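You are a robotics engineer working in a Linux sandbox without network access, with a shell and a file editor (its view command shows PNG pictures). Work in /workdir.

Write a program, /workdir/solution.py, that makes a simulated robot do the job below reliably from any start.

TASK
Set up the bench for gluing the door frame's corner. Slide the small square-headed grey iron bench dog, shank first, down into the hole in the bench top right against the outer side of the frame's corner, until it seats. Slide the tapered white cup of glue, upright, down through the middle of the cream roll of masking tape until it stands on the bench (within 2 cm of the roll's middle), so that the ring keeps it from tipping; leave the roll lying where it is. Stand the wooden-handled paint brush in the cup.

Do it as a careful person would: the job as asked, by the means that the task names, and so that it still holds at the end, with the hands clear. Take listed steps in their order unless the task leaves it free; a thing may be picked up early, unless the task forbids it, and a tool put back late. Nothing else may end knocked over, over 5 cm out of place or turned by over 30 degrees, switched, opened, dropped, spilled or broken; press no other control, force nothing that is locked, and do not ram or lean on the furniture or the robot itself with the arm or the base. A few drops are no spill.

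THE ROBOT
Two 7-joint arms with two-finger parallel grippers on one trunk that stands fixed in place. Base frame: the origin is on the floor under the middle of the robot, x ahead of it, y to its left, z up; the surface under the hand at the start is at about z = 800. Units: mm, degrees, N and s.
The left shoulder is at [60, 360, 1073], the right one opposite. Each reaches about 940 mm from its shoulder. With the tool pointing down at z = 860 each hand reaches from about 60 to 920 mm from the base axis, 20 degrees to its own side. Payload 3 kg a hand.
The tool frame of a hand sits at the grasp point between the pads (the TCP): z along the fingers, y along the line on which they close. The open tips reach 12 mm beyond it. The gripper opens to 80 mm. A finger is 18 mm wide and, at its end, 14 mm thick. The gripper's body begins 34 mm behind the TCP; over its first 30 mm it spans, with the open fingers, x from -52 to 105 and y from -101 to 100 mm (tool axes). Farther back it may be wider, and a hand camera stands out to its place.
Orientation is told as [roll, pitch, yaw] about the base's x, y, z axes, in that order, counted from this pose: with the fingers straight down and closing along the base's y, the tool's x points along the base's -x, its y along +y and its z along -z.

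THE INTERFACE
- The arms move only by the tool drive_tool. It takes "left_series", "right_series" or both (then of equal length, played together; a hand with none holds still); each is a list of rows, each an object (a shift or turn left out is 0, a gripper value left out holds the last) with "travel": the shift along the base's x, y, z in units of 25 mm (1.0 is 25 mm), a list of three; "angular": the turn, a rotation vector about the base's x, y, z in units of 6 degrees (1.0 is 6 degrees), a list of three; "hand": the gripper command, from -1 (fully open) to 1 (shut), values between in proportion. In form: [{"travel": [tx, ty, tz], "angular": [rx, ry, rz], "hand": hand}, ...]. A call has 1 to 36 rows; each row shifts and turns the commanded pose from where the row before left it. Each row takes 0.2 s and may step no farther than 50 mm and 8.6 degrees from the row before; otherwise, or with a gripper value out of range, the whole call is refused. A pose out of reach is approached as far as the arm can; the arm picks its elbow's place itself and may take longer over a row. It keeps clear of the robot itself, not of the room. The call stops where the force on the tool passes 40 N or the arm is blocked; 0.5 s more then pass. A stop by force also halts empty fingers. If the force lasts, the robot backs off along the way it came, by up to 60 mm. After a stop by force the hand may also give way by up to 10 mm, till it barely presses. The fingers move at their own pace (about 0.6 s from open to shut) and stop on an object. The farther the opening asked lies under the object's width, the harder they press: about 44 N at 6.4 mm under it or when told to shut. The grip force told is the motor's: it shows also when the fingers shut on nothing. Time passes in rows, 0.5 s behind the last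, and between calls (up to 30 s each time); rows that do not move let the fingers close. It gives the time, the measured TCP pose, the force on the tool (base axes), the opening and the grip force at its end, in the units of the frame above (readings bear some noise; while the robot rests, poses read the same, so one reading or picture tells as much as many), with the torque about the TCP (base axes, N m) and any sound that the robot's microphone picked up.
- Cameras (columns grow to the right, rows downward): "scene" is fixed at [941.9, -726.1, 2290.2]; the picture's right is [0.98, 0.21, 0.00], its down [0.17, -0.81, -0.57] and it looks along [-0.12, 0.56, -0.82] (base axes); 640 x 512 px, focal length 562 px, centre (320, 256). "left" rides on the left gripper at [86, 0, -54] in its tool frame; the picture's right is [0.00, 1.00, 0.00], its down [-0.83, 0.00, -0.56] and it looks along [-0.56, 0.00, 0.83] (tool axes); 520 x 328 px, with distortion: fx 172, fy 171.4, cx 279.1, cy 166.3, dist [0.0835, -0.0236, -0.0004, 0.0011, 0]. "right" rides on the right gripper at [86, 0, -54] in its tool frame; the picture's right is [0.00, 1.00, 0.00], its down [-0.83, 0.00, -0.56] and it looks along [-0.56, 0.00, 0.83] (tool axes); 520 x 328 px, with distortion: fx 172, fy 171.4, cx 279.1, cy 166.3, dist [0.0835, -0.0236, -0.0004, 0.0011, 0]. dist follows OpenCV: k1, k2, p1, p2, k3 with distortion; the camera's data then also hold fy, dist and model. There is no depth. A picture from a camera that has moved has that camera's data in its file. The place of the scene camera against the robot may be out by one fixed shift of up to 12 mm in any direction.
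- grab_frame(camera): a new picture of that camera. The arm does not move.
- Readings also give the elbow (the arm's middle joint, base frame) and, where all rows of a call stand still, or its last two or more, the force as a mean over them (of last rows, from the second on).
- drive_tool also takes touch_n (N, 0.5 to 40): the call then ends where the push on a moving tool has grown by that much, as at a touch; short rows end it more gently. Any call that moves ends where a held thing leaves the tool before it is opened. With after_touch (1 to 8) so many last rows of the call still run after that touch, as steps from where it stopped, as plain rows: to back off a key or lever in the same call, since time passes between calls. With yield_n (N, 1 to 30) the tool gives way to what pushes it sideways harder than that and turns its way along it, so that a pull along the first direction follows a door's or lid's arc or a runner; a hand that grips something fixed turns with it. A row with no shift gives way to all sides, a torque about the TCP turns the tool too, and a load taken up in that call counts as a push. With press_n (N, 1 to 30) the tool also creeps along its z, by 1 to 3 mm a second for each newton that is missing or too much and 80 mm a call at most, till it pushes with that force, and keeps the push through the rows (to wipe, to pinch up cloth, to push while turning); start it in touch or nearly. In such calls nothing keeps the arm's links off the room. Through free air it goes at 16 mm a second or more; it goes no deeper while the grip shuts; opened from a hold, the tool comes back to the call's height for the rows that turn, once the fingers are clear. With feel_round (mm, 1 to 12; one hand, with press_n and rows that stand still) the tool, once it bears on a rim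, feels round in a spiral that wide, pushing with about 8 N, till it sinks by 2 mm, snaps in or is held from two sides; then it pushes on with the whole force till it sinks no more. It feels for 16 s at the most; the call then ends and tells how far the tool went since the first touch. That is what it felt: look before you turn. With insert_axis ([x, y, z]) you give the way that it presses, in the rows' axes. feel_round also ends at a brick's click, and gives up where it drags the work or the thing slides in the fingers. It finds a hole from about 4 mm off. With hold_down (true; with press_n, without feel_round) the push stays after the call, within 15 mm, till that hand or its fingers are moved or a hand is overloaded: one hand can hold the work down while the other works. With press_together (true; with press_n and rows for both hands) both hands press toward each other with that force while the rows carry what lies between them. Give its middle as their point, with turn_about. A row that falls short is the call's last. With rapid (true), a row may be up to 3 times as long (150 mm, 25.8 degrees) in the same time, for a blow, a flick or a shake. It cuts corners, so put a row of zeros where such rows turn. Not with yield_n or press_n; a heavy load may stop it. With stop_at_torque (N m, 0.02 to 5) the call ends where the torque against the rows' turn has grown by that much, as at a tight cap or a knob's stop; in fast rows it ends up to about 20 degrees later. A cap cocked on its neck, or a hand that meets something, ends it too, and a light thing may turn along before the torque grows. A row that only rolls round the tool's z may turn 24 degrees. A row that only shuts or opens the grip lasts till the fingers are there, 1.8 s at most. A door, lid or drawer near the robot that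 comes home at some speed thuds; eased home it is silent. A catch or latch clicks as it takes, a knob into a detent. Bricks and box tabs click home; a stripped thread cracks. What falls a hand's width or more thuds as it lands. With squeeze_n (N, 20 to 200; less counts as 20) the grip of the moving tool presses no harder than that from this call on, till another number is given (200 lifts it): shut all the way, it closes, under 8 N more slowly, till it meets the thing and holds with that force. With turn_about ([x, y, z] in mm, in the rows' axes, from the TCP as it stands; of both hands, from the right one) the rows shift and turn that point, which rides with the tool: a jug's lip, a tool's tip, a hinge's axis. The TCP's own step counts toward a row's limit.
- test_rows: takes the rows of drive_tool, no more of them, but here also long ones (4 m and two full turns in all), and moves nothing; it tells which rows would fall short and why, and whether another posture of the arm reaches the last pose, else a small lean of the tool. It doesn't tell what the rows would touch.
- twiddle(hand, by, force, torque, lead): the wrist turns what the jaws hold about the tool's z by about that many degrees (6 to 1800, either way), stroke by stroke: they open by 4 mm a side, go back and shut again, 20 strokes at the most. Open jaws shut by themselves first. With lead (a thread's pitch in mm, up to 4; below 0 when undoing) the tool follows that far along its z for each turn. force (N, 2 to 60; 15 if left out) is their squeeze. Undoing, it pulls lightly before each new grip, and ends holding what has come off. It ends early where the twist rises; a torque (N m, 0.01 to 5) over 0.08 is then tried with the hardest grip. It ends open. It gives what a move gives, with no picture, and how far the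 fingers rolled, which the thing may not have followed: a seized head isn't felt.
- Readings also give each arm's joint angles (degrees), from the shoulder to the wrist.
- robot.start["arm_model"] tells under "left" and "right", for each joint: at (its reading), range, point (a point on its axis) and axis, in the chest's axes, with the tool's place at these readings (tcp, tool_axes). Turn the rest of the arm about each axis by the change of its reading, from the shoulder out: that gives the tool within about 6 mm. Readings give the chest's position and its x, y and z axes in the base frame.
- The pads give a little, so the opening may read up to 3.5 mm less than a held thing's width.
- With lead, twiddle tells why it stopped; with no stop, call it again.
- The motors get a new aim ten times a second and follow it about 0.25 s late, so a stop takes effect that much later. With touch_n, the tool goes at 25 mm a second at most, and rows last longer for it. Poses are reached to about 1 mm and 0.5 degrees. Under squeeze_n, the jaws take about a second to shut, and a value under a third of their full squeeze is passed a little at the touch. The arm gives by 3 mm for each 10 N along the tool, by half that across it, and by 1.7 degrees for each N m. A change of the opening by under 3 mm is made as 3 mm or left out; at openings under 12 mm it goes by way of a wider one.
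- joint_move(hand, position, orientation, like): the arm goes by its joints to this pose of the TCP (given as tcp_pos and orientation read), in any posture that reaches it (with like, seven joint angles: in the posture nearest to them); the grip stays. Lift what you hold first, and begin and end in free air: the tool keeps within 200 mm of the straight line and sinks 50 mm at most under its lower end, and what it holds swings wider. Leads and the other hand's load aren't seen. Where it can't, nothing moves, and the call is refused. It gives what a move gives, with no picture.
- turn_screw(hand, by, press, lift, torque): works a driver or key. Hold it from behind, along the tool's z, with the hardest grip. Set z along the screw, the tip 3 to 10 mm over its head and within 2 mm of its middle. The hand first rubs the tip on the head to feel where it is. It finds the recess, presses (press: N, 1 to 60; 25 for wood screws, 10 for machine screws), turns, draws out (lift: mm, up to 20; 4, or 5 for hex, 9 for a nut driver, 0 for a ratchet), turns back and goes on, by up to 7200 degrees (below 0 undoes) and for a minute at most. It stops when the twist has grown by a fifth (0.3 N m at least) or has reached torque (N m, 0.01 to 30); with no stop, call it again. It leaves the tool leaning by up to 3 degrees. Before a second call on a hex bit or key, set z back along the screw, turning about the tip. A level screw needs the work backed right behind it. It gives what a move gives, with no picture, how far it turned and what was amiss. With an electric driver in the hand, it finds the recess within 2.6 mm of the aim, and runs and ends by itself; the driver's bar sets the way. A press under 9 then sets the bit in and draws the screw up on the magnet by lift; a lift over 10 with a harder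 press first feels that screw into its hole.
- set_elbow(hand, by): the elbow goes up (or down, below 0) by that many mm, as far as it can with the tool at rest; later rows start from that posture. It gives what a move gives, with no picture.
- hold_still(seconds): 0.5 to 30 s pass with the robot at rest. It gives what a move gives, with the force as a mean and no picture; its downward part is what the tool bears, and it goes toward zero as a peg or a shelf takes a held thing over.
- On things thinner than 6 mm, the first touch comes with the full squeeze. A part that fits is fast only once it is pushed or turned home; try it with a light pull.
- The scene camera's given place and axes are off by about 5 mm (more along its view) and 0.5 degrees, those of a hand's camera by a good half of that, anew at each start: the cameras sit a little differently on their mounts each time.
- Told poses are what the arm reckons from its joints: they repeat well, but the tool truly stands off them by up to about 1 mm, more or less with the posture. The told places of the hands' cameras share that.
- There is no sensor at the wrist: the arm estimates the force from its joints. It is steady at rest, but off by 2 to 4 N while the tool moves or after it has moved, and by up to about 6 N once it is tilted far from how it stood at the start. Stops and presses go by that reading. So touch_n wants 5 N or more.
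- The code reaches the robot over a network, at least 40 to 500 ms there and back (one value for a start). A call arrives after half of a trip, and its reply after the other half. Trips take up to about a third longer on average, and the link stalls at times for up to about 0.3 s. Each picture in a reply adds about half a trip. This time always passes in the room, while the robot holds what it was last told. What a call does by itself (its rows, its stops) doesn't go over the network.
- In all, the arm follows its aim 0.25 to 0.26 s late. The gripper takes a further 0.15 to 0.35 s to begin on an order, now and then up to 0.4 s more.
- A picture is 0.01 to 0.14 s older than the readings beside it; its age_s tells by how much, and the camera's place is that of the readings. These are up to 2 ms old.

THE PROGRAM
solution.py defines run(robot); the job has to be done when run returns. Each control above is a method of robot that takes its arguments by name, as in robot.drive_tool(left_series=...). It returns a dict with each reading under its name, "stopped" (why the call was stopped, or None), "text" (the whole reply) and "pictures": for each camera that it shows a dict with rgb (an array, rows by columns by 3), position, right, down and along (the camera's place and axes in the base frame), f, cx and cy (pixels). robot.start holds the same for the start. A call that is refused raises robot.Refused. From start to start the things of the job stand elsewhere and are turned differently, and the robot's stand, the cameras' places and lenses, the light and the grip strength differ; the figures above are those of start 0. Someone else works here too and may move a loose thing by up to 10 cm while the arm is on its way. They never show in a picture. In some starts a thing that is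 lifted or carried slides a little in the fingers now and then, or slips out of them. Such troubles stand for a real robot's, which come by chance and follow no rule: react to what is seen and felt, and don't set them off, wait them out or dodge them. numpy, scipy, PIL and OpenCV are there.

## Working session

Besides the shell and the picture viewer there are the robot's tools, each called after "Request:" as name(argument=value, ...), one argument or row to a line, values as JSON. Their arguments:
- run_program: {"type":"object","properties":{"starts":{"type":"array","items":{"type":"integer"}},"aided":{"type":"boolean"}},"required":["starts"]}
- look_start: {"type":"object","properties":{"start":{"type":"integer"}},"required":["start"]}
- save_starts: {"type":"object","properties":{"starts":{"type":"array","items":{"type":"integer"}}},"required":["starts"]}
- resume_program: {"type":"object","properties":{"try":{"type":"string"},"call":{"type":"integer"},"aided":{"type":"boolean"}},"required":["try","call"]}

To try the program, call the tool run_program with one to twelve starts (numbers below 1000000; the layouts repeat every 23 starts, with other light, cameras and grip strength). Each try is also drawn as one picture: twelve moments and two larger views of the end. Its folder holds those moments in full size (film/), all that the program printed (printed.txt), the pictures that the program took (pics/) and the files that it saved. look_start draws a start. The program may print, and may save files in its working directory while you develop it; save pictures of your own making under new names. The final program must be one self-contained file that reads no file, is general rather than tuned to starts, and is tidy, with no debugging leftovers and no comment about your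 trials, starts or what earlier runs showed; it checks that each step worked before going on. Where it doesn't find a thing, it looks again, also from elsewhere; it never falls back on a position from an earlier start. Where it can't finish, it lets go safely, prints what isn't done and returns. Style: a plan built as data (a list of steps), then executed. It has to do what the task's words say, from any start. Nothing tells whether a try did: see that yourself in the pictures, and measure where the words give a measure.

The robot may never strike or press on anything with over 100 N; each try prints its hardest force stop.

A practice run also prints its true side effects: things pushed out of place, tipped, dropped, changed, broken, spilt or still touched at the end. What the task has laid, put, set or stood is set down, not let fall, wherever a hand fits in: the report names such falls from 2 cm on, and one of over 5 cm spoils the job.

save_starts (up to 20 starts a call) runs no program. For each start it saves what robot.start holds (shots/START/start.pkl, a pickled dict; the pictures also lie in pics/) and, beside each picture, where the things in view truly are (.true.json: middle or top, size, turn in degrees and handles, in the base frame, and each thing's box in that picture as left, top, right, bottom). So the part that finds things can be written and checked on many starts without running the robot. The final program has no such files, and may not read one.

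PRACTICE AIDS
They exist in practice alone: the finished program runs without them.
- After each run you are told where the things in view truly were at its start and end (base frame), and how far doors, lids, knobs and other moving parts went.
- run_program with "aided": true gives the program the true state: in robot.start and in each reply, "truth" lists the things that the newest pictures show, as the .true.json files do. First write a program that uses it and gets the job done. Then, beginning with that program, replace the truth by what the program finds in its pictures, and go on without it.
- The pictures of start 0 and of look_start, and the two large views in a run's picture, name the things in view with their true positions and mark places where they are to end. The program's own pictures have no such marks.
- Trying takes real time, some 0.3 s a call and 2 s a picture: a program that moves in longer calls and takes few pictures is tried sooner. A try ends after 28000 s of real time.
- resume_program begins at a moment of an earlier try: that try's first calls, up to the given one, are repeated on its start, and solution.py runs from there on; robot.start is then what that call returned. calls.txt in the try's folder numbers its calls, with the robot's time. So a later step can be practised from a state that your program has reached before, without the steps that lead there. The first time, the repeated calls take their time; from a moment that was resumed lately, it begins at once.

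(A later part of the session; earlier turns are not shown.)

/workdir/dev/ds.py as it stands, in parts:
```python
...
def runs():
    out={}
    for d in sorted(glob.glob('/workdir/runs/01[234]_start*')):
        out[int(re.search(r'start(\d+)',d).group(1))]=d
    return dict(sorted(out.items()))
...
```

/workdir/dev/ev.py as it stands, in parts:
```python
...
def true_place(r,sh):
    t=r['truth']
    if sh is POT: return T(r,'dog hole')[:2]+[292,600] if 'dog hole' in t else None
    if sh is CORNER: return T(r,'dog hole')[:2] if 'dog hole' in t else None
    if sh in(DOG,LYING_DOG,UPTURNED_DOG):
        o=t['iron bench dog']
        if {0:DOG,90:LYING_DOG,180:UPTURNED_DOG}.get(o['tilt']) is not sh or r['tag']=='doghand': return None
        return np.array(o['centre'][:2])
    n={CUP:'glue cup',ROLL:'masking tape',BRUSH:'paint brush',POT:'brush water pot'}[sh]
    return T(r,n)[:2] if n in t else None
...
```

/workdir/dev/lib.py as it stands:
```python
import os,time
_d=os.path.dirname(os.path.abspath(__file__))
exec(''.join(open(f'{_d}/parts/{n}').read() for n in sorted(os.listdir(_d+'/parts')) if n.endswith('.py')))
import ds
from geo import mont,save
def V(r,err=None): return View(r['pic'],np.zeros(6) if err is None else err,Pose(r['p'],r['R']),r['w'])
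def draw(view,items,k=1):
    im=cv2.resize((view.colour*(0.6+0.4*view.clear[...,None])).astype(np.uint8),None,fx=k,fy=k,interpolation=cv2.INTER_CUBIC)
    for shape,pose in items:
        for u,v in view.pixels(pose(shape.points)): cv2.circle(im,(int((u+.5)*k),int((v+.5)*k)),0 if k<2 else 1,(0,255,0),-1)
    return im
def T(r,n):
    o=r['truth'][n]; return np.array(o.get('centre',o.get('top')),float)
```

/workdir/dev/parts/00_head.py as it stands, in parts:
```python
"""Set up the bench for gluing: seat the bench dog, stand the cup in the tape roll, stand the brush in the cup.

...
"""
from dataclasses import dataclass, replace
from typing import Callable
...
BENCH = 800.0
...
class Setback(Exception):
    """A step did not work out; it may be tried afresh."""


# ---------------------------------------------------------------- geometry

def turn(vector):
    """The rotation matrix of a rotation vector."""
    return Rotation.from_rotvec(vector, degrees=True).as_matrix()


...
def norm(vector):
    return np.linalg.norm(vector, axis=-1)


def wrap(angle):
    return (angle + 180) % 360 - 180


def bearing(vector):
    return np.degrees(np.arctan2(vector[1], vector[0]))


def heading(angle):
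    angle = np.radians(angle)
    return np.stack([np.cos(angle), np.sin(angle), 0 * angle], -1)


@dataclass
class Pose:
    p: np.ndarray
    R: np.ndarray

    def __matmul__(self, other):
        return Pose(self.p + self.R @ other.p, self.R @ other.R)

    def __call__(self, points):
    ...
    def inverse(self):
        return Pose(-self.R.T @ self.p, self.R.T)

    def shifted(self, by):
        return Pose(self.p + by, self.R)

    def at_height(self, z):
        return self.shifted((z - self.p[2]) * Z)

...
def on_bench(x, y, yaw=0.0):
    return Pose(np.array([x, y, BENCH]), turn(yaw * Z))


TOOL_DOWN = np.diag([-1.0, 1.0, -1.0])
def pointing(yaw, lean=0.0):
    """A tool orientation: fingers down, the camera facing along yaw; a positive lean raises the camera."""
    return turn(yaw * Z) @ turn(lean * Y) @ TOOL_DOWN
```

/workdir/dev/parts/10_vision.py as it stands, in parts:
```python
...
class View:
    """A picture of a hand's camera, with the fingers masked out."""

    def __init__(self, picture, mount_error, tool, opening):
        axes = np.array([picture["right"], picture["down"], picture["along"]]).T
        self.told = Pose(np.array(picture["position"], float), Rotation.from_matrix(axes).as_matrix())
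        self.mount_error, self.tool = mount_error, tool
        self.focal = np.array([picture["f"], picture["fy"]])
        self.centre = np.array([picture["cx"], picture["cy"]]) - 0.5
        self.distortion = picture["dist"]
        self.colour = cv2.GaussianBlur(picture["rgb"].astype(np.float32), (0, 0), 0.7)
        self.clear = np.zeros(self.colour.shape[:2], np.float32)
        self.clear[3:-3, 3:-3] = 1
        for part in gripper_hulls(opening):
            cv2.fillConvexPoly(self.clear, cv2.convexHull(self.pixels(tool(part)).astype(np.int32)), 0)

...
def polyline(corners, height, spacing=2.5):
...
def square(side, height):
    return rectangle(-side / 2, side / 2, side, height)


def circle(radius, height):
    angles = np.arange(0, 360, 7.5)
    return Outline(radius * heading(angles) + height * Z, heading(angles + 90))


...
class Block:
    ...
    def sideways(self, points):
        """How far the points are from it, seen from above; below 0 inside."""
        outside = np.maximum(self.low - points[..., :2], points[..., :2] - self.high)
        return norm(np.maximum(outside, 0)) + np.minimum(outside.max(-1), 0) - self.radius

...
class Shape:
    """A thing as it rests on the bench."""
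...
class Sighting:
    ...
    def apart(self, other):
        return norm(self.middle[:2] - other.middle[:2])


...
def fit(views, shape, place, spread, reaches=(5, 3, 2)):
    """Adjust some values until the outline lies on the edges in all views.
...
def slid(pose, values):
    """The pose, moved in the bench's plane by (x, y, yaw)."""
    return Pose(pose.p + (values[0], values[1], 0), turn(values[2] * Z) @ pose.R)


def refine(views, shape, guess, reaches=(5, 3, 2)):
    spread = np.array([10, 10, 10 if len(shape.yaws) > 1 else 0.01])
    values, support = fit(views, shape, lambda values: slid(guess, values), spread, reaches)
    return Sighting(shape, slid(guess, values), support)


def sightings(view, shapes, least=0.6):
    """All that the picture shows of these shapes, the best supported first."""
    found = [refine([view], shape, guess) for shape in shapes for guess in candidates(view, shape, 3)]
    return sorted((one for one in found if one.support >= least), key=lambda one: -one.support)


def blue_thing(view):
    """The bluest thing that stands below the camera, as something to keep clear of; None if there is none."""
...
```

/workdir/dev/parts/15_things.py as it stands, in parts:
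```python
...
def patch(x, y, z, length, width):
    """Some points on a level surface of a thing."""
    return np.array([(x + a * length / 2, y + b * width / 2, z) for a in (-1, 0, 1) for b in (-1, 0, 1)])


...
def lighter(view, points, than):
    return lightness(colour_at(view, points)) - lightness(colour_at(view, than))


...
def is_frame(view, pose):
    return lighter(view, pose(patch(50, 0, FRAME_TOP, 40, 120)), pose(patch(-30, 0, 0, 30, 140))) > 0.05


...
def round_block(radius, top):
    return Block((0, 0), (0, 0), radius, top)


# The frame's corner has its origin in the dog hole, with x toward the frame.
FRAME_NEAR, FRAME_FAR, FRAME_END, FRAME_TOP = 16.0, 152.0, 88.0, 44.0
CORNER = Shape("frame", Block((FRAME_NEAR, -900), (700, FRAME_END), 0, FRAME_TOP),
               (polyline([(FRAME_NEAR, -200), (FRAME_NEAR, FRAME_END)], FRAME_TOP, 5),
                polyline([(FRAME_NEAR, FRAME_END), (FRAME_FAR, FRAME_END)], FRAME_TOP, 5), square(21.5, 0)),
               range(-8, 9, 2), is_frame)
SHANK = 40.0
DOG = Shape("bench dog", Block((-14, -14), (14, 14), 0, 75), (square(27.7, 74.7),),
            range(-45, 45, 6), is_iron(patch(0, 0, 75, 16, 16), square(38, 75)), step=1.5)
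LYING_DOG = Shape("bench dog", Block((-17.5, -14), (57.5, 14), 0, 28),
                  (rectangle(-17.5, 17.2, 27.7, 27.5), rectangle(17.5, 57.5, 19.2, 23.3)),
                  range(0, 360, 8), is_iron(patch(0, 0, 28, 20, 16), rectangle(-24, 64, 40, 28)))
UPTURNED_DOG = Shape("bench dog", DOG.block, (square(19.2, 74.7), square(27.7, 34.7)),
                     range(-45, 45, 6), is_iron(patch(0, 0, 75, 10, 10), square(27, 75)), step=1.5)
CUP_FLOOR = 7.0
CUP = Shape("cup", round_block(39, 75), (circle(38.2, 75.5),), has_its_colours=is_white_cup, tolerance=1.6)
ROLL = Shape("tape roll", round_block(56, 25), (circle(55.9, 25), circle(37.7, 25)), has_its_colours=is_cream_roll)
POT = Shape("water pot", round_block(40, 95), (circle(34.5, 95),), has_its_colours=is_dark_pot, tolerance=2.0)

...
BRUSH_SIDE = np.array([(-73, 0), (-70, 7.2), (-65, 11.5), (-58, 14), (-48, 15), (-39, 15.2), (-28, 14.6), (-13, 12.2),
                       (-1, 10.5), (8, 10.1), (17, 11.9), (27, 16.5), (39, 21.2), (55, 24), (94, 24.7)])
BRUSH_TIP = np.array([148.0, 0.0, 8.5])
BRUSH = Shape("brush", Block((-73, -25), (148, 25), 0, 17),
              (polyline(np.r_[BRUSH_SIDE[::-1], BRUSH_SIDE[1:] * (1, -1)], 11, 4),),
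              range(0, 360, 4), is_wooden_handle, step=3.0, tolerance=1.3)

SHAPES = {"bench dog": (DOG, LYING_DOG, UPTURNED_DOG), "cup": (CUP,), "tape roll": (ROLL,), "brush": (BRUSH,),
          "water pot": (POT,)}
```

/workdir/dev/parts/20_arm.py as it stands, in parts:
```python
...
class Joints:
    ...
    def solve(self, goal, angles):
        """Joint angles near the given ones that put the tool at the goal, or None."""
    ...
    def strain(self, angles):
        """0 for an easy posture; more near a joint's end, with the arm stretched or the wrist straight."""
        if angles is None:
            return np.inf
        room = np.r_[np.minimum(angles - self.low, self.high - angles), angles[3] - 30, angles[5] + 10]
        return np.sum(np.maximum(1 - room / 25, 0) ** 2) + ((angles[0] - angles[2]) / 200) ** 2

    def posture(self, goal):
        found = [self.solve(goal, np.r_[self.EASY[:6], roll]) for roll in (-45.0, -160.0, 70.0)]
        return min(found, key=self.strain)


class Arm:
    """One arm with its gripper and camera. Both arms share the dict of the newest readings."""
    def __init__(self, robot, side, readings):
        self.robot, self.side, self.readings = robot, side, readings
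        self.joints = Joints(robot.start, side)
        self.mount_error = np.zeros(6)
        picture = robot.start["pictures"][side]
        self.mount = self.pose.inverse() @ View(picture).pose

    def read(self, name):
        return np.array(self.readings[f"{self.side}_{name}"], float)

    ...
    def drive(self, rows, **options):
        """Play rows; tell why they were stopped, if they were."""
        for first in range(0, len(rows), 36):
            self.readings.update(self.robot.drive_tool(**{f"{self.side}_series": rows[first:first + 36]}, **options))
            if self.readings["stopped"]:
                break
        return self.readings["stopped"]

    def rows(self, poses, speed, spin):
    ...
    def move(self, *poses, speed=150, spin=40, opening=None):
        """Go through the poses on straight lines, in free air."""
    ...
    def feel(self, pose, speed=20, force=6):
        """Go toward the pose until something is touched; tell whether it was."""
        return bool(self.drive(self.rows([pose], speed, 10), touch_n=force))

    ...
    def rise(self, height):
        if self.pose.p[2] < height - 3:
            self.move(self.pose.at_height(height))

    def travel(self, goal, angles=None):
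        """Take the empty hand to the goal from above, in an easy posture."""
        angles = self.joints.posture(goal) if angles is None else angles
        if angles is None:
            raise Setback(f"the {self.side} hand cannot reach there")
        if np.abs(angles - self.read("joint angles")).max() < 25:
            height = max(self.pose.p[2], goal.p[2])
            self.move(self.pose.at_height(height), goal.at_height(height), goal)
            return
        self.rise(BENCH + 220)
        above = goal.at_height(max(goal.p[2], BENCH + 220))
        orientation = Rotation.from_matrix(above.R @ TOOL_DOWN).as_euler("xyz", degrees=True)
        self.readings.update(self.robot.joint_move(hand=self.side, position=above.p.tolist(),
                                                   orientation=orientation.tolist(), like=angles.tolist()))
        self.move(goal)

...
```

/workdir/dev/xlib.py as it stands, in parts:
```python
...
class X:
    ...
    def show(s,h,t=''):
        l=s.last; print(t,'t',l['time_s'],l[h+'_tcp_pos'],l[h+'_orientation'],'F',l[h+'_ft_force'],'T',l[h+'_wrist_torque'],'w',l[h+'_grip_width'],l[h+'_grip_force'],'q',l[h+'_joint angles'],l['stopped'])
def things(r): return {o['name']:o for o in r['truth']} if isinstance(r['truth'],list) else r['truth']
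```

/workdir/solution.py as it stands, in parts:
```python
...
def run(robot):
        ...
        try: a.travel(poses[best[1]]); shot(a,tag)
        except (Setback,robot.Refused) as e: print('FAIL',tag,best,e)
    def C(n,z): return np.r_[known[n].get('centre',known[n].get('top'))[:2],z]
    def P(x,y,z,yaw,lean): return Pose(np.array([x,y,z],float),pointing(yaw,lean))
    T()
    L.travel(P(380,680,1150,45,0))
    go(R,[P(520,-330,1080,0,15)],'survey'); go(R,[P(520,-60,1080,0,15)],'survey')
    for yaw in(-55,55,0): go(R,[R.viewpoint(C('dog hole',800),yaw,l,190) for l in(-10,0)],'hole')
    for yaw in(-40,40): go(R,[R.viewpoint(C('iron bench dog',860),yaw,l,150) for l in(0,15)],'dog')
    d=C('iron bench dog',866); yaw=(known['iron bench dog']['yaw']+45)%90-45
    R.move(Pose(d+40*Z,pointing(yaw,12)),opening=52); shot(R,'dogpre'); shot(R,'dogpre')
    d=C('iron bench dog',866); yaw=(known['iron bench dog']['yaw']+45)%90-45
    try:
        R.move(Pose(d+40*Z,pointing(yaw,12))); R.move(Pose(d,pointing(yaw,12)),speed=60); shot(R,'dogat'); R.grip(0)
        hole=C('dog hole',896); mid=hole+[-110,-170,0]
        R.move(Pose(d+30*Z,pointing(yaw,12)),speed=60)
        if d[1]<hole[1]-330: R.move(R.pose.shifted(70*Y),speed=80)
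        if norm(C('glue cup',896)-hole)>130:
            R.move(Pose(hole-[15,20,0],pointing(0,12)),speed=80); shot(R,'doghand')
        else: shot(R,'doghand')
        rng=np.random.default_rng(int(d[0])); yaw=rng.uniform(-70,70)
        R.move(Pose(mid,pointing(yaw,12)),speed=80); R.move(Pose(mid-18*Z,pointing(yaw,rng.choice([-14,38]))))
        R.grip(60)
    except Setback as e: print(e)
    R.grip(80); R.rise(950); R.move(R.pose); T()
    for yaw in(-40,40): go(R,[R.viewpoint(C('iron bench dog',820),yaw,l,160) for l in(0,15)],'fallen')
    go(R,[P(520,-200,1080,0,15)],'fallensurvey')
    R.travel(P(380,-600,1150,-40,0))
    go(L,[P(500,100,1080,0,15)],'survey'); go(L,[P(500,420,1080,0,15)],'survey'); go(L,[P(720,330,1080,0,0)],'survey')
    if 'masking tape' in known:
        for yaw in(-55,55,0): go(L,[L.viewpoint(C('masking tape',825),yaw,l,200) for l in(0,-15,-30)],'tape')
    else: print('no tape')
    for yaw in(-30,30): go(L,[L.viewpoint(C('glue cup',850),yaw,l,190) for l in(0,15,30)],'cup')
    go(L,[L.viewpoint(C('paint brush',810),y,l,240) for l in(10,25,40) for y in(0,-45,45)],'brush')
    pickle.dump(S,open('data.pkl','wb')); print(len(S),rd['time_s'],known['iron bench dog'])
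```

View /workdir/dev/a.png

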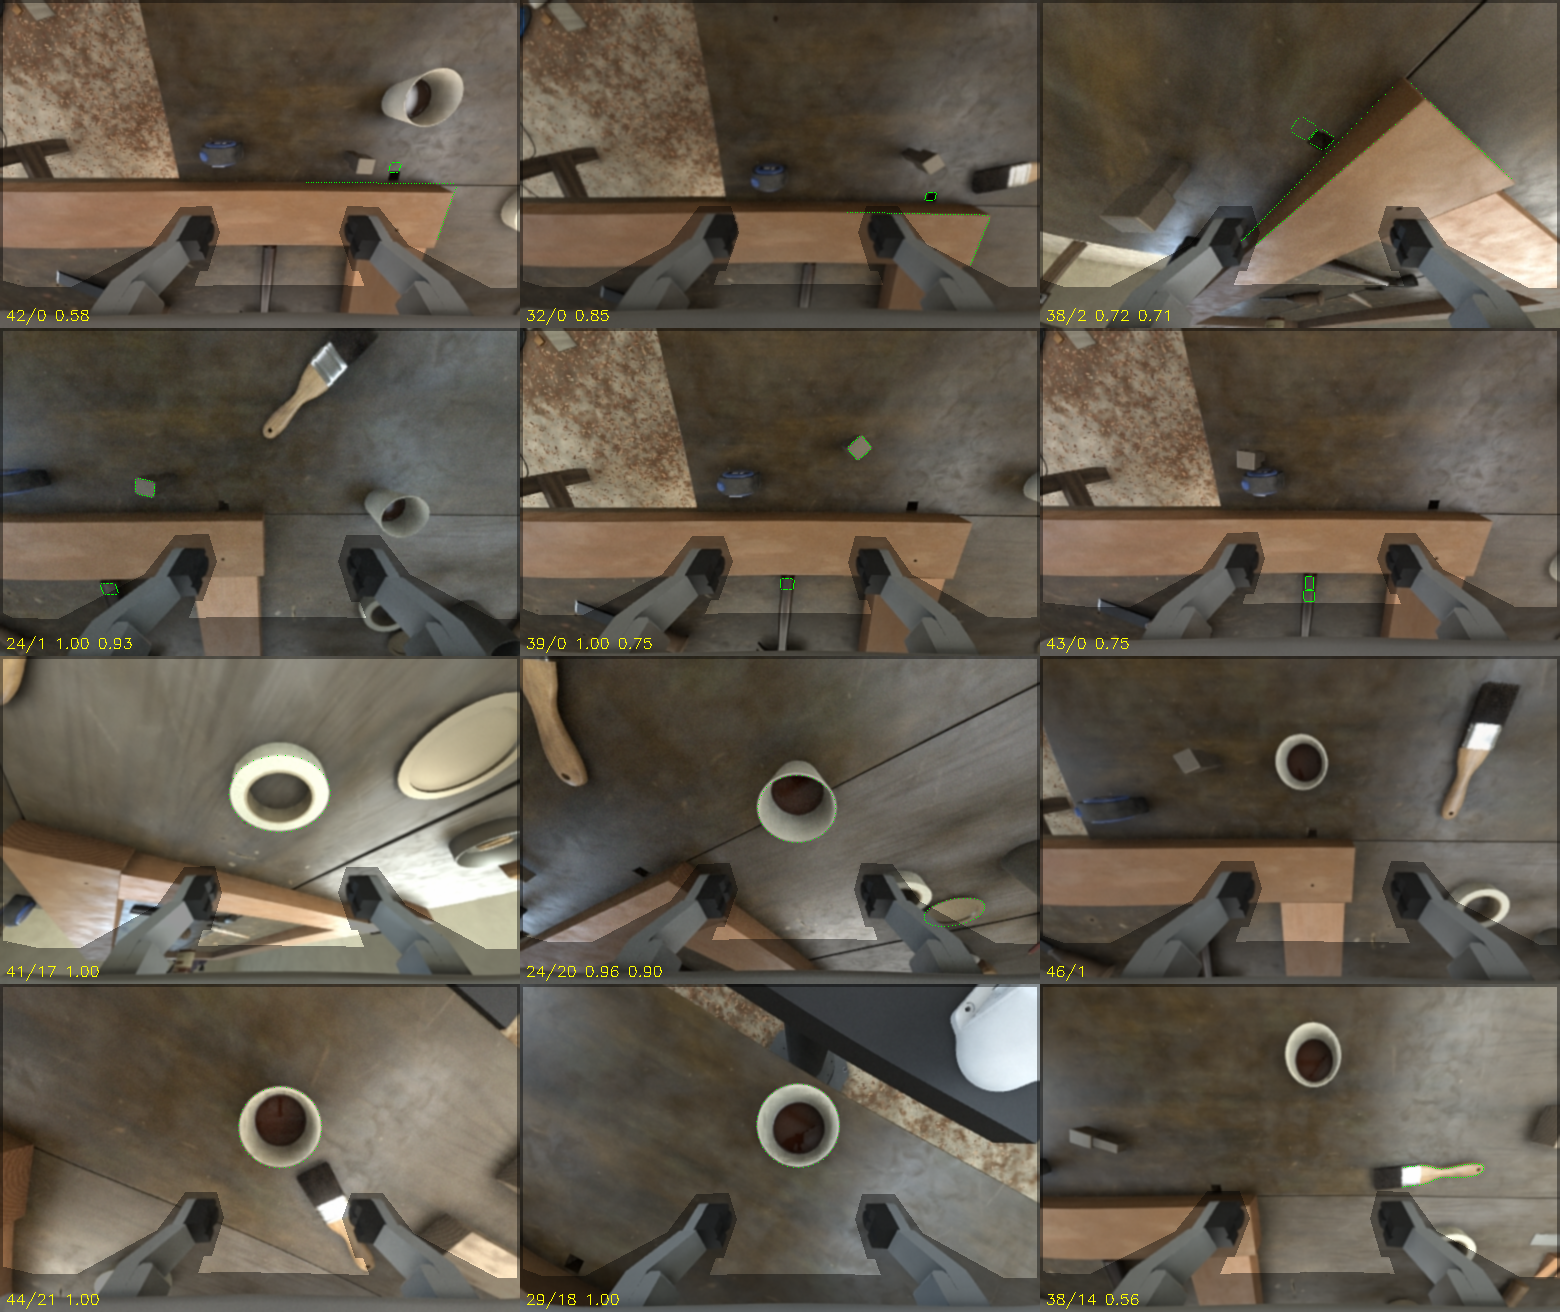

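```bash
cd /workdir/dev; python3 - <<'E'
s=open('parts/15_things.py').read()
s=s.replace('''    return lighter(view, pose(patch(50, 0, FRAME_TOP, 40, 120)), pose(patch(-30, 0, 0, 30, 140))) > 0.05
''','''    brink, side = (pose(patch(FRAME_NEAR + x, 0, FRAME_TOP, 3, 140)) for x in (7, -6))
    return lighter(view, brink, side) > 0.15 and lighter(view, brink, pose(patch(60, 0, FRAME_TOP, 20, 140))) > -0.2
''')
s=s.replace("(circle(38.2, 75.5),), has_its_colours=is_white_cup, tolerance=1.6)","(circle(38.4, 75.5),), has_its_colours=is_white_cup, tolerance=2.0)")
s=s.replace('''SHAPES = {"bench dog": (DOG, LYING_DOG, UPTURNED_DOG), "cup": (CUP,), "tape roll": (ROLL,), "brush": (BRUSH,),
          "water pot": (POT,)}
''','''SEATED_DOG = replace(DOG, block=replace(DOG.block, top=75 - SHANK), outlines=(square(27.7, 74.7 - SHANK),))
ROLL_ROUND_CUP = replace(ROLL, outlines=ROLL.outlines[:1])
STANDING_BRUSH = Shape("brush", round_block(75, 230))

SHAPES = {"tape roll": (ROLL,), "cup": (CUP,), "water pot": (POT,), "brush": (BRUSH,),
          "bench dog": (DOG, LYING_DOG, UPTURNED_DOG)}


@dataclass(eq=False)
class Grip:
    """A way to hold a thing: the tool in the thing's frame, the jaws' opening before they shut and after."""
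    tool: Pose
    opening: float
    width: float
    cost: float = 0.0


def grip_from_above(x, z, yaw, lean, width, cost=0.0):
    return Grip(Pose(np.array([x, 0.0, z]), pointing(yaw, lean)), min(width + 26, 78), width, cost)


def pinch_of_wall(side, lean):
    return Grip(Pose(np.array([0, 35.5 * side, 60.0]), turn(-8 * side * X) @ pointing(0, lean)), 30, 4, abs(lean) / 60)


# The grips by which a thing can be put where it belongs, or tipped over on the way there.
GRIPS = {
    DOG: [grip_from_above(0, 66, 0, lean, 28, abs(lean - 12) / 60) for lean in (12, 0)],
    LYING_DOG: [grip_from_above(0, 17, 180, 45, 28), grip_from_above(0, 17, 0, -15, 28, 0.3)],
    UPTURNED_DOG: [grip_from_above(-3, 52, 0, -45, 19), grip_from_above(-3, 52, 180, 75, 19, 0.3)],
    CUP: [pinch_of_wall(side, lean) for side in (1, -1) for lean in (0, 20, -20)],
    BRUSH: [grip_from_above(0, 15, 180, 15, 23), grip_from_above(0, 14.5, 180, 5, 23, 0.1),
            grip_from_above(0, 14.5, 0, -10, 23, 0.3)],
}
# Further grips, good only for shifting a thing to a freer spot.
SHIFTING_GRIPS = {
    LYING_DOG: [grip_from_above(x, z, yaw, 0, width, x / 100)
                for x, z, width in ((5, 20, 28), (30, 18, 19)) for yaw in (0, 180)],
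    UPTURNED_DOG: [grip_from_above(0, 66, 0, 0, 19)],
    BRUSH: [grip_from_above(x, 14.5, yaw, 0, width, 0.3) for x, width in ((-38, 30), (75, 50)) for yaw in (0, 180)],
}
# The turns about the vertical after which a thing looks the same.
SYMMETRY = {DOG: range(0, 360, 90), UPTURNED_DOG: range(0, 360, 90), CUP: range(0, 360, 30)}
''')
open('parts/15_things.py','w').write(s)
s=open('parts/10_vision.py').read()
s=s.replace("def sightings(view, shapes, least=0.6):","def sightings(view, shapes, least=0.5):")
open('parts/10_vision.py','w').write(s)
s=open('parts/20_arm.py').read()
s=s.replace("self.mount = self.pose.inverse() @ View(picture).pose","self.mount = self.pose.inverse() @ View(picture, self.mount_error, self.pose, self.opening).camera")
a=s.index('    def travel(self'); 
s=s[:a]+'''    def travel(self, goal, angles, safe_height):
        """Take the empty hand to the goal from above, into the posture given."""
        if np.abs(angles - self.read("joint angles")).max() < 35:
            height = max(self.pose.p[2], goal.p[2], safe_height)
            self.move(self.pose.at_height(height), goal.at_height(height), goal)
            return
        self.rise(safe_height + 90)
        above = goal.at_height(max(goal.p[2], safe_height + 90))
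        orientation = Rotation.from_matrix(above.R @ TOOL_DOWN).as_euler("xyz", degrees=True)
        self.readings.update(self.robot.joint_move(hand=self.side, position=above.p.tolist(),
                                                   orientation=orientation.tolist(), like=angles.tolist()))
        self.move(goal)

    def viewpoint(self, target, yaw, lean, distance):
        """The tool pose from which the camera has the target in its open view."""
        camera = Pose(np.zeros(3), pointing(yaw, lean)) @ self.mount
        return Pose(target - camera(distance * np.array([0, -0.14, 0.99])), pointing(yaw, lean))

    def look(self):
        self.readings.update(self.robot.hold_still(seconds=0.5))
        picture = self.robot.grab_frame(camera=self.side)["pictures"][self.side]
        return View(picture, self.mount_error, self.pose, self.opening)
'''
s=s.replace('''    def posture(self, goal):
''','''    def strain_along(self, poses, angles):
        worst = 0.0
        for pose in poses:
            before, angles = angles, self.solve(pose, angles)
            if angles is None or np.abs(angles - before).max() > 70:
                return np.inf
            worst = max(worst, self.strain(angles))
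        return worst

    def posture(self, goal):
''')
open('parts/20_arm.py','w').write(s)
E
cat > parts/25_plan.py <<'E'

# ---------------------------------------------------------------- room on the bench, and ways across it

def hand_points(opening):
    """Points on the outside of the fingers, the gripper, its camera and the wrist, in tool axes."""
    def box(xs, ys, zs):
        return [(x, side * y, z) for x in xs for y in ys for z in zs for side in (-1, 1)]
    jaw = opening / 2
    return np.array(box((-9, 9), (jaw, jaw + 14), (12, -5)) + box((-9, 9), (jaw + 26,), (-28,))
                    + box((-22, 22), (12, 42, 72, 102), (-34,)) + box((-52, 78, 108), (15,), (-50, -85))
                    + box((-45, 45), (15, 45), (-110, -180, -260)))


@dataclass(eq=False)
class Target:
    """Where a thing is to go: its foot (in its own frame) onto a point, after it is tipped about its y axis."""
    point: np.ndarray
    foot: np.ndarray = (0, 0, 0)
    tip: float = 0.0
    square_with: float = None
    approach: np.ndarray = (0, 0, 0)
    cost: float = 0.0

    def swings(self, yaw):
        """The turns about the vertical that may be made on the way."""
        if self.square_with is None:
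            return range(-240, 241, 30) if self.tip else range(-120, 121, 30)
        return wrap(4 * (self.square_with - yaw)) / 4 + np.arange(-180, 181, 90)


@dataclass(eq=False)
class Transfer:
    """One way to take a thing from where it is to a target."""
    thing: Sighting
    grip: Grip
    target: Target
    swing: float
    arm: Arm = None
    angles: np.ndarray = None

    @property
    def pick(self):
        return self.thing.pose @ self.grip.tool

    def turned(self, share):
        """The thing's orientation after a share of the way."""
        return turn(share * self.swing * Z) @ self.thing.pose.R @ turn(share * self.target.tip * Y)

    @property
    def goal(self):
        return Pose(self.target.point - self.turned(1) @ self.target.foot, self.turned(1))

    @property
    def place(self):
        return self.goal @ self.grip.tool


class Bench:
    """What has been seen on the bench, by name."""

    CLEARANCE = 28.0

    def __init__(self):
        self.things = {}

    def note(self, sighting):
        self.things[sighting.shape.name] = sighting
        return sighting

    def around(self, points, but=None):
        """For each thing: how far the points are from it sideways, and the height of its top."""
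        return [(thing.shape.block.sideways(thing.pose.inverse()(points)), BENCH + thing.shape.block.top)
                for name, thing in self.things.items() if name != but]

    def gap(self, points, but=None):
        return min((np.maximum(side, points[..., 2] - top).min() for side, top in self.around(points, but)),
                   default=np.inf)

    def crowding(self, points, but):
        """The cost of having these points so near other things."""
        gap = self.gap(points, but)
        return np.inf if gap < -3 else max(1 - gap / 25, 0) ** 2

    def safe_height(self):
        """A height at which the empty hand passes over everything."""
        return BENCH + 35 + max([95] + [thing.shape.block.top for thing in self.things.values()])

    def route(self, transfer):
        """The tool's poses from over the pick to over the place: round other things, else over them."""
        grip, name = transfer.grip, transfer.thing.shape.name
        load = grip.tool.inverse()(transfer.thing.shape.block.points())
        points = np.r_[load, hand_points(grip.width)]
        start, end = transfer.pick.p * (1, 1, 0), (transfer.place.p + transfer.target.approach) * (1, 1, 0)
        shares = np.linspace(0, 1, 15)
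        orientations = np.array([transfer.turned(min(share / 0.72, 1)) @ grip.tool.R for share in shares])
        aside = heading(bearing(end - start) + 90) * np.sin(np.pi * shares)[:, None]
        routes = []
        for bow in (0, 40, -40, 80, -80, 140, -140):
            track = start + shares[:, None] * (end - start) + bow * aside
            cloud = track[:, None] + points @ orientations.transpose(0, 2, 1)
            floor, nearness = np.full(cloud.shape[:2], BENCH), 0
            for side, top in self.around(cloud, name):
                floor[side < min(12, side[0, :len(load)].min() - 2)] = top
                nearness += np.maximum(60 - side[:, :len(load)].min(1), 0).mean()
            heights = (floor - cloud[..., 2]).max(1) + self.CLEARANCE
            heights = np.maximum(heights, np.r_[heights[1:], 0])
            heights = np.minimum(np.maximum.accumulate(heights), np.maximum.accumulate(heights[::-1])[::-1])
            cost = norm(np.diff(track, axis=0)).sum() + 4 * heights.mean() + 3 * nearness
            routes.append((cost, [Pose(p + z * Z, R) for p, z, R in zip(track, heights, orientations)]))
        return min(routes, key=lambda route: route[0])[1]

    def transfers(self, thing, grips, targets):
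        """The transfers for which the hand has room at both ends, with their costs, the cheapest first."""
        options = []
        for yaw in SYMMETRY.get(thing.shape, [0]):
            alike = replace(thing, pose=slid(thing.pose, (0, 0, yaw)))
            for grip in grips:
                hand = hand_points(grip.opening)
                at_pick = grip.cost + self.crowding((alike.pose @ grip.tool)(hand), thing.shape.name)
                for target in targets if at_pick < np.inf else ():
                    for swing in target.swings(alike.yaw):
                        transfer = Transfer(alike, grip, target, swing)
                        at_place = target.cost + self.crowding(transfer.place(hand), thing.shape.name)
                        options.append((at_pick + at_place + abs(swing) / 500, transfer))
        return sorted((option for option in options if option[0] < np.inf), key=lambda option: option[0])

    def best_transfer(self, thing, grips, targets, arms):
        """The transfer with most room and least strain for one of the arms, or None."""
        best, lowest, postures = None, 2.0, {}
        for cost, transfer in self.transfers(thing, grips, targets):
            for rank, arm in enumerate(arms):
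                if cost + 0.3 * rank > lowest - 0.1:
                    continue
                key = (arm.side, transfer.thing.yaw, transfer.grip)
                if key not in postures:
                    postures[key] = arm.joints.posture(transfer.pick)
                total = cost + 0.3 * rank + arm.joints.strain(postures[key])
                if total < lowest and total + arm.joints.strain(arm.joints.posture(transfer.place)) < lowest:
                    total += arm.joints.strain_along(self.route(transfer) + [transfer.place], postures[key])
                    if total < lowest:
                        best, lowest = replace(transfer, arm=arm, angles=postures[key]), total
        return best

    def free_spots(self, thing, foot, tip, least):
        """Targets in the open middle of the bench, at least so far from the thing."""
        hole = self.things["frame"].pose.p
        spots = [np.array([x, hole[1] + y, BENCH]) for x in (440, 490) for y in range(-270, 420, 45)]
        targets = [Target(spot, foot, tip, cost=norm(spot - thing.pose.p) / 600
                          + max(1 - self.gap(spot[None], thing.shape.name) / 150, 0) * 3)
                   for spot in spots if norm(spot - thing.pose.p) >= least]
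        return sorted(targets, key=lambda target: target.cost)[:4]
E
cat > parts/30_task.py <<'E'

# ---------------------------------------------------------------- the job

PARKED = {"left": Pose(np.array([380.0, 680.0, 1150.0]), pointing(45)),
          "right": Pose(np.array([380.0, -600.0, 1150.0]), pointing(-40))}
# Where to look over the bench from: the arm, the tool's x and y, and its lean. The first five make up the survey.
LOOKOUTS = [("right", 520, -330, 15), ("right", 520, -60, 15), ("left", 500, 100, 15), ("left", 500, 420, 15),
            ("left", 720, 330, 0), ("left", 400, 250, 25), ("right", 400, -150, 25), ("right", 400, -450, 25),
            ("left", 420, 540, 25), ("left", 740, 100, 0), ("left", 700, 540, 0)]


class Job:
    def __init__(self, robot):
        readings = dict(robot.start)
        self.left, self.right = (Arm(robot, side, readings) for side in ("left", "right"))
        self.bench = Bench()
        self.calibrated = []
        self.holding = None

    # ------------------------------------------------------------ looking

    def go(self, arm, poses):
        """Take the empty hand to the first of the poses that it reaches with ease; the other one makes room."""
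        self.park(self.left if arm is self.right else self.right)
        options = []
        for pose in poses:
            angles = arm.joints.posture(pose)
            options.append((arm.joints.strain(angles), pose, angles))
            if options[-1][0] < 0.2:
                break
        _, pose, angles = min(options, key=lambda option: option[0])
        if angles is None:
            raise Setback(f"the {arm.side} hand cannot reach there")
        arm.travel(pose, angles, self.bench.safe_height())

    def park(self, arm):
        if norm(arm.pose.p - PARKED[arm.side].p) > 10:
            arm.travel(PARKED[arm.side], arm.joints.posture(PARKED[arm.side]), self.bench.safe_height())

    def look_at(self, arm, point, distance, yaw=0, leans=(0, 15, 30, -15, 45, -30)):
        poses = (arm.viewpoint(point, yaw + extra, lean, distance) for extra in (0, -25, 25) for lean in leans)
        self.go(arm, (pose.at_height(max(pose.p[2], self.bench.safe_height())) for pose in poses))
        return arm.look()

    def look_out(self, side, x, y, lean):
        arm = getattr(self, side)
        self.go(arm, [Pose(np.array([x, y, max(BENCH + 280, self.bench.safe_height())]), pointing(0, lean))])
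        return arm.look()

    def plausible(self, view, name):
        """What may be the named thing in the view: not what would stand where another thing does."""
        return [one for one in sightings(view, SHAPES[name]) if self.bench.gap(one.middle[None] * (1, 1, 0), name) > 5]

    def take_stock(self, view, names):
        """Note the things not yet seen, and those that have been moved."""
        for name in names:
            known = self.bench.things.get(name)
            for one in self.plausible(view, name)[:1]:
                if one.support > 0.6 and (known is None or 15 < one.apart(known) < 130):
                    self.bench.note(one)

    def arms_for(self, thing):
        """Both arms, the one better placed for the thing first."""
        if thing.middle[1] < (250 if thing.shape.name == "bench dog" else -250):
            return self.right, self.left
        return self.left, self.right

    def confirm(self, guess):
        """Look closely from one side and the other until two pictures in a row agree on the thing, or give None."""
        name, before, misses = guess.shape.name, None, 0
        for shift in (-55, 55, 0, -55, 55):
            arm = self.arms_for(guess)[0]
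            view = self.look_at(arm, guess.middle + shift * Y, 260 if name == "brush" else 200)
            found = [one for one in sightings(view, SHAPES[name]) if one.apart(guess) < 220]
            agreed = [refine([before[0], view], one.shape, one.pose) for one in found if before
                      and any(other.shape is one.shape and one.apart(other) < 5 for other in before[1])]
            agreed = [one for one in agreed if one.support > 0.55]
            if agreed:
                self.take_stock(view, {"cup", "tape roll"} - {name})
                return self.bench.note(max(agreed, key=lambda one: one.support))
            misses += not found
            if misses == 2:
                break
            if found:
                before, guess = (view, found), found[0]
        return None

    def find(self, name):
        """Find a thing where it was last seen, else anywhere on the bench."""
        last = self.bench.things.get(name)
        if last and (found := self.confirm(last)):
            return found
        near = last.middle[:2] if last else np.array([600, 0])
        for lookout in sorted(LOOKOUTS, key=lambda lookout: norm(near - lookout[1:3])):
            for guess in self.plausible(self.look_out(*lookout), name)[:2]:
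                if found := self.confirm(guess):
                    return found
        raise Lost(f"the {name} is nowhere to be seen")

    def calibrate(self, arm, corner, views):
        """Measure the frame's corner and how the arm's camera sits on its mount, from several sides at once."""
        def place(values):
            for view in views:
                view.mount_error = values[3:]
            return slid(corner.pose, values)

        views = views + [self.look_at(arm, corner.pose.p + 20 * Y, 210, yaw, (-10, 0, -25)) for yaw in (-45, 0, 45)]
        values, support = fit(views, CORNER, place, np.array([10, 10, 1, 3, 3, 4, 0.3, 0.3, 0.3]), (10, 6, 3, 2))
        if support < 0.6:
            raise Setback(f"the {arm.side} camera's pictures of the frame's corner do not agree")
        arm.mount_error = values[3:]
        self.calibrated.append(arm)
        return Sighting(CORNER, place(values), support)

    # ------------------------------------------------------------ handling

    def pick_up(self, transfer):
        """Grip the thing, after a look from just above it and another with the fingers round it."""
        arm, grip, shape = transfer.arm, transfer.grip, transfer.thing.shape
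        self.park(self.left if arm is self.right else self.right)
        hover = transfer.pick.at_height(max(transfer.pick.p[2], BENCH + shape.block.top, BENCH + 45) + 40)
        arm.travel(hover, transfer.angles, self.bench.safe_height())
        arm.grip(grip.opening)
        seen = refine([arm.look()], shape, transfer.thing.pose, (8, 5, 3))
        if seen.support < 0.4 or seen.apart(transfer.thing) > 6:
            raise Setback(f"the {shape.name} has moved")
        transfer.thing = seen
        arm.move(transfer.pick.at_height(hover.p[2]))
        arm.feel(transfer.pick, speed=25)
        if arm.pose.p[2] > transfer.pick.p[2] + 4:
            raise Setback(f"the hand met something on its way down to the {shape.name}")
        seen = refine([arm.look()], shape, transfer.thing.pose, (12, 8, 5, 3))
        if seen.support < 0.25 or seen.apart(transfer.thing) > 6:
            raise Setback(f"the {shape.name} is not between the fingers")
        transfer.grip = replace(grip, tool=transfer.thing.pose.inverse() @ arm.pose)
        arm.grip(0)
        self.holding = Holding(transfer, [])
        self.check_hold()

    def has_hold(self):
        transfer = self.holding.transfer
        return abs(transfer.arm.opening - transfer.grip.width) < min(4, 0.6 * transfer.grip.width)

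    def check_hold(self):
        if not self.has_hold():
            raise Setback(f"the {self.holding.transfer.thing.shape.name} is not in the fingers")

    def carry(self, transfer):
        self.holding.trail = self.bench.route(transfer)
        transfer.arm.move(*self.holding.trail, speed=110, spin=35)
        self.check_hold()

    def regard_load(self, transfer, view):
        """Allow for how the thing has slid in the fingers."""
        def place(values):
            return view.tool @ Pose(values[:3], turn((pitch + values[3]) * Y)) @ transfer.grip.tool.inverse()

        fits = []
        for pitch in (0, -5, 5, -10, 10):
            values, support = fit([view], transfer.thing.shape, place, np.array([3, 1, 2, 3]), (10, 6, 3))
            fits.append((support - abs(pitch + values[3]) / 100, place(values)))
        support, pose = max(fits, key=lambda one: one[0])
        if support > 0.35:
            transfer.grip = replace(transfer.grip, tool=pose.inverse() @ view.tool)

    def lower(self, transfer, slack):
        """Take the held thing straight down until it rests, which has to be within slack of its target's height."""
        arm, place = transfer.arm, transfer.place
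        arm.move(place.at_height(arm.pose.p[2]), speed=60)
        if not arm.feel(place.shifted(7 * Z)):
            arm.feel(place.shifted(-slack * Z), speed=6)
        self.check_hold()
        if arm.pose.p[2] > place.p[2] + slack:
            raise Setback(f"the {transfer.thing.shape.name} met something on its way down")

    def let_go(self, arm, opening):
        arm.grip(opening)
        self.holding = None

    def shift(self, transfer, rests_as):
        """Put a thing down on a free spot."""
        self.pick_up(transfer)
        self.carry(transfer)
        self.lower(transfer, 8)
        self.let_go(transfer.arm, transfer.grip.opening)
        rest = transfer.goal if rests_as is transfer.thing.shape else on_bench(*transfer.target.point[:2])
        self.bench.note(Sighting(rests_as, rest))
        transfer.arm.rise(self.bench.safe_height())

    def make_way(self, thing, targets):
        """A transfer of the thing to one of the targets; failing one, shift it to a freer spot and give None."""
        arms = self.arms_for(thing)
        transfer = self.bench.best_transfer(thing, GRIPS[thing.shape], targets, arms)
        if transfer is None:
            grips = GRIPS[thing.shape] + SHIFTING_GRIPS.get(thing.shape, [])
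            interim = self.bench.best_transfer(thing, grips, self.bench.free_spots(thing, (0, 0, 0), 0, 50), arms)
            if interim is None:
                raise Setback(f"no hand can get at the {thing.shape.name}")
            self.shift(interim, thing.shape)
        return transfer

    def recover(self):
        """After a setback: put back what is still held, and take the hands up."""
        if self.holding:
            transfer, trail = self.holding.transfer, self.holding.trail
            arm = transfer.arm
            arm.drive([{}] * 4)
            if self.has_hold() and trail:
                reached = int(np.argmin([norm((pose.p - arm.pose.p)[:2]) for pose in trail]))
                arm.drive(arm.rows([arm.pose.at_height(trail[reached].p[2])] + trail[reached::-1], 110, 35))
                arm.feel(transfer.pick.shifted(-5 * Z), speed=12)
            elif trail:
                self.bench.note(replace(transfer.thing, pose=on_bench(*arm.pose.p[:2], transfer.thing.yaw)))
            self.let_go(arm, transfer.grip.opening)
        for arm in (self.left, self.right):
            arm.rise(self.bench.safe_height())

    # ------------------------------------------------------------ the steps

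    def measure_corner(self):
        for lookout in LOOKOUTS[1:2] + LOOKOUTS[:1] + LOOKOUTS[6:8]:
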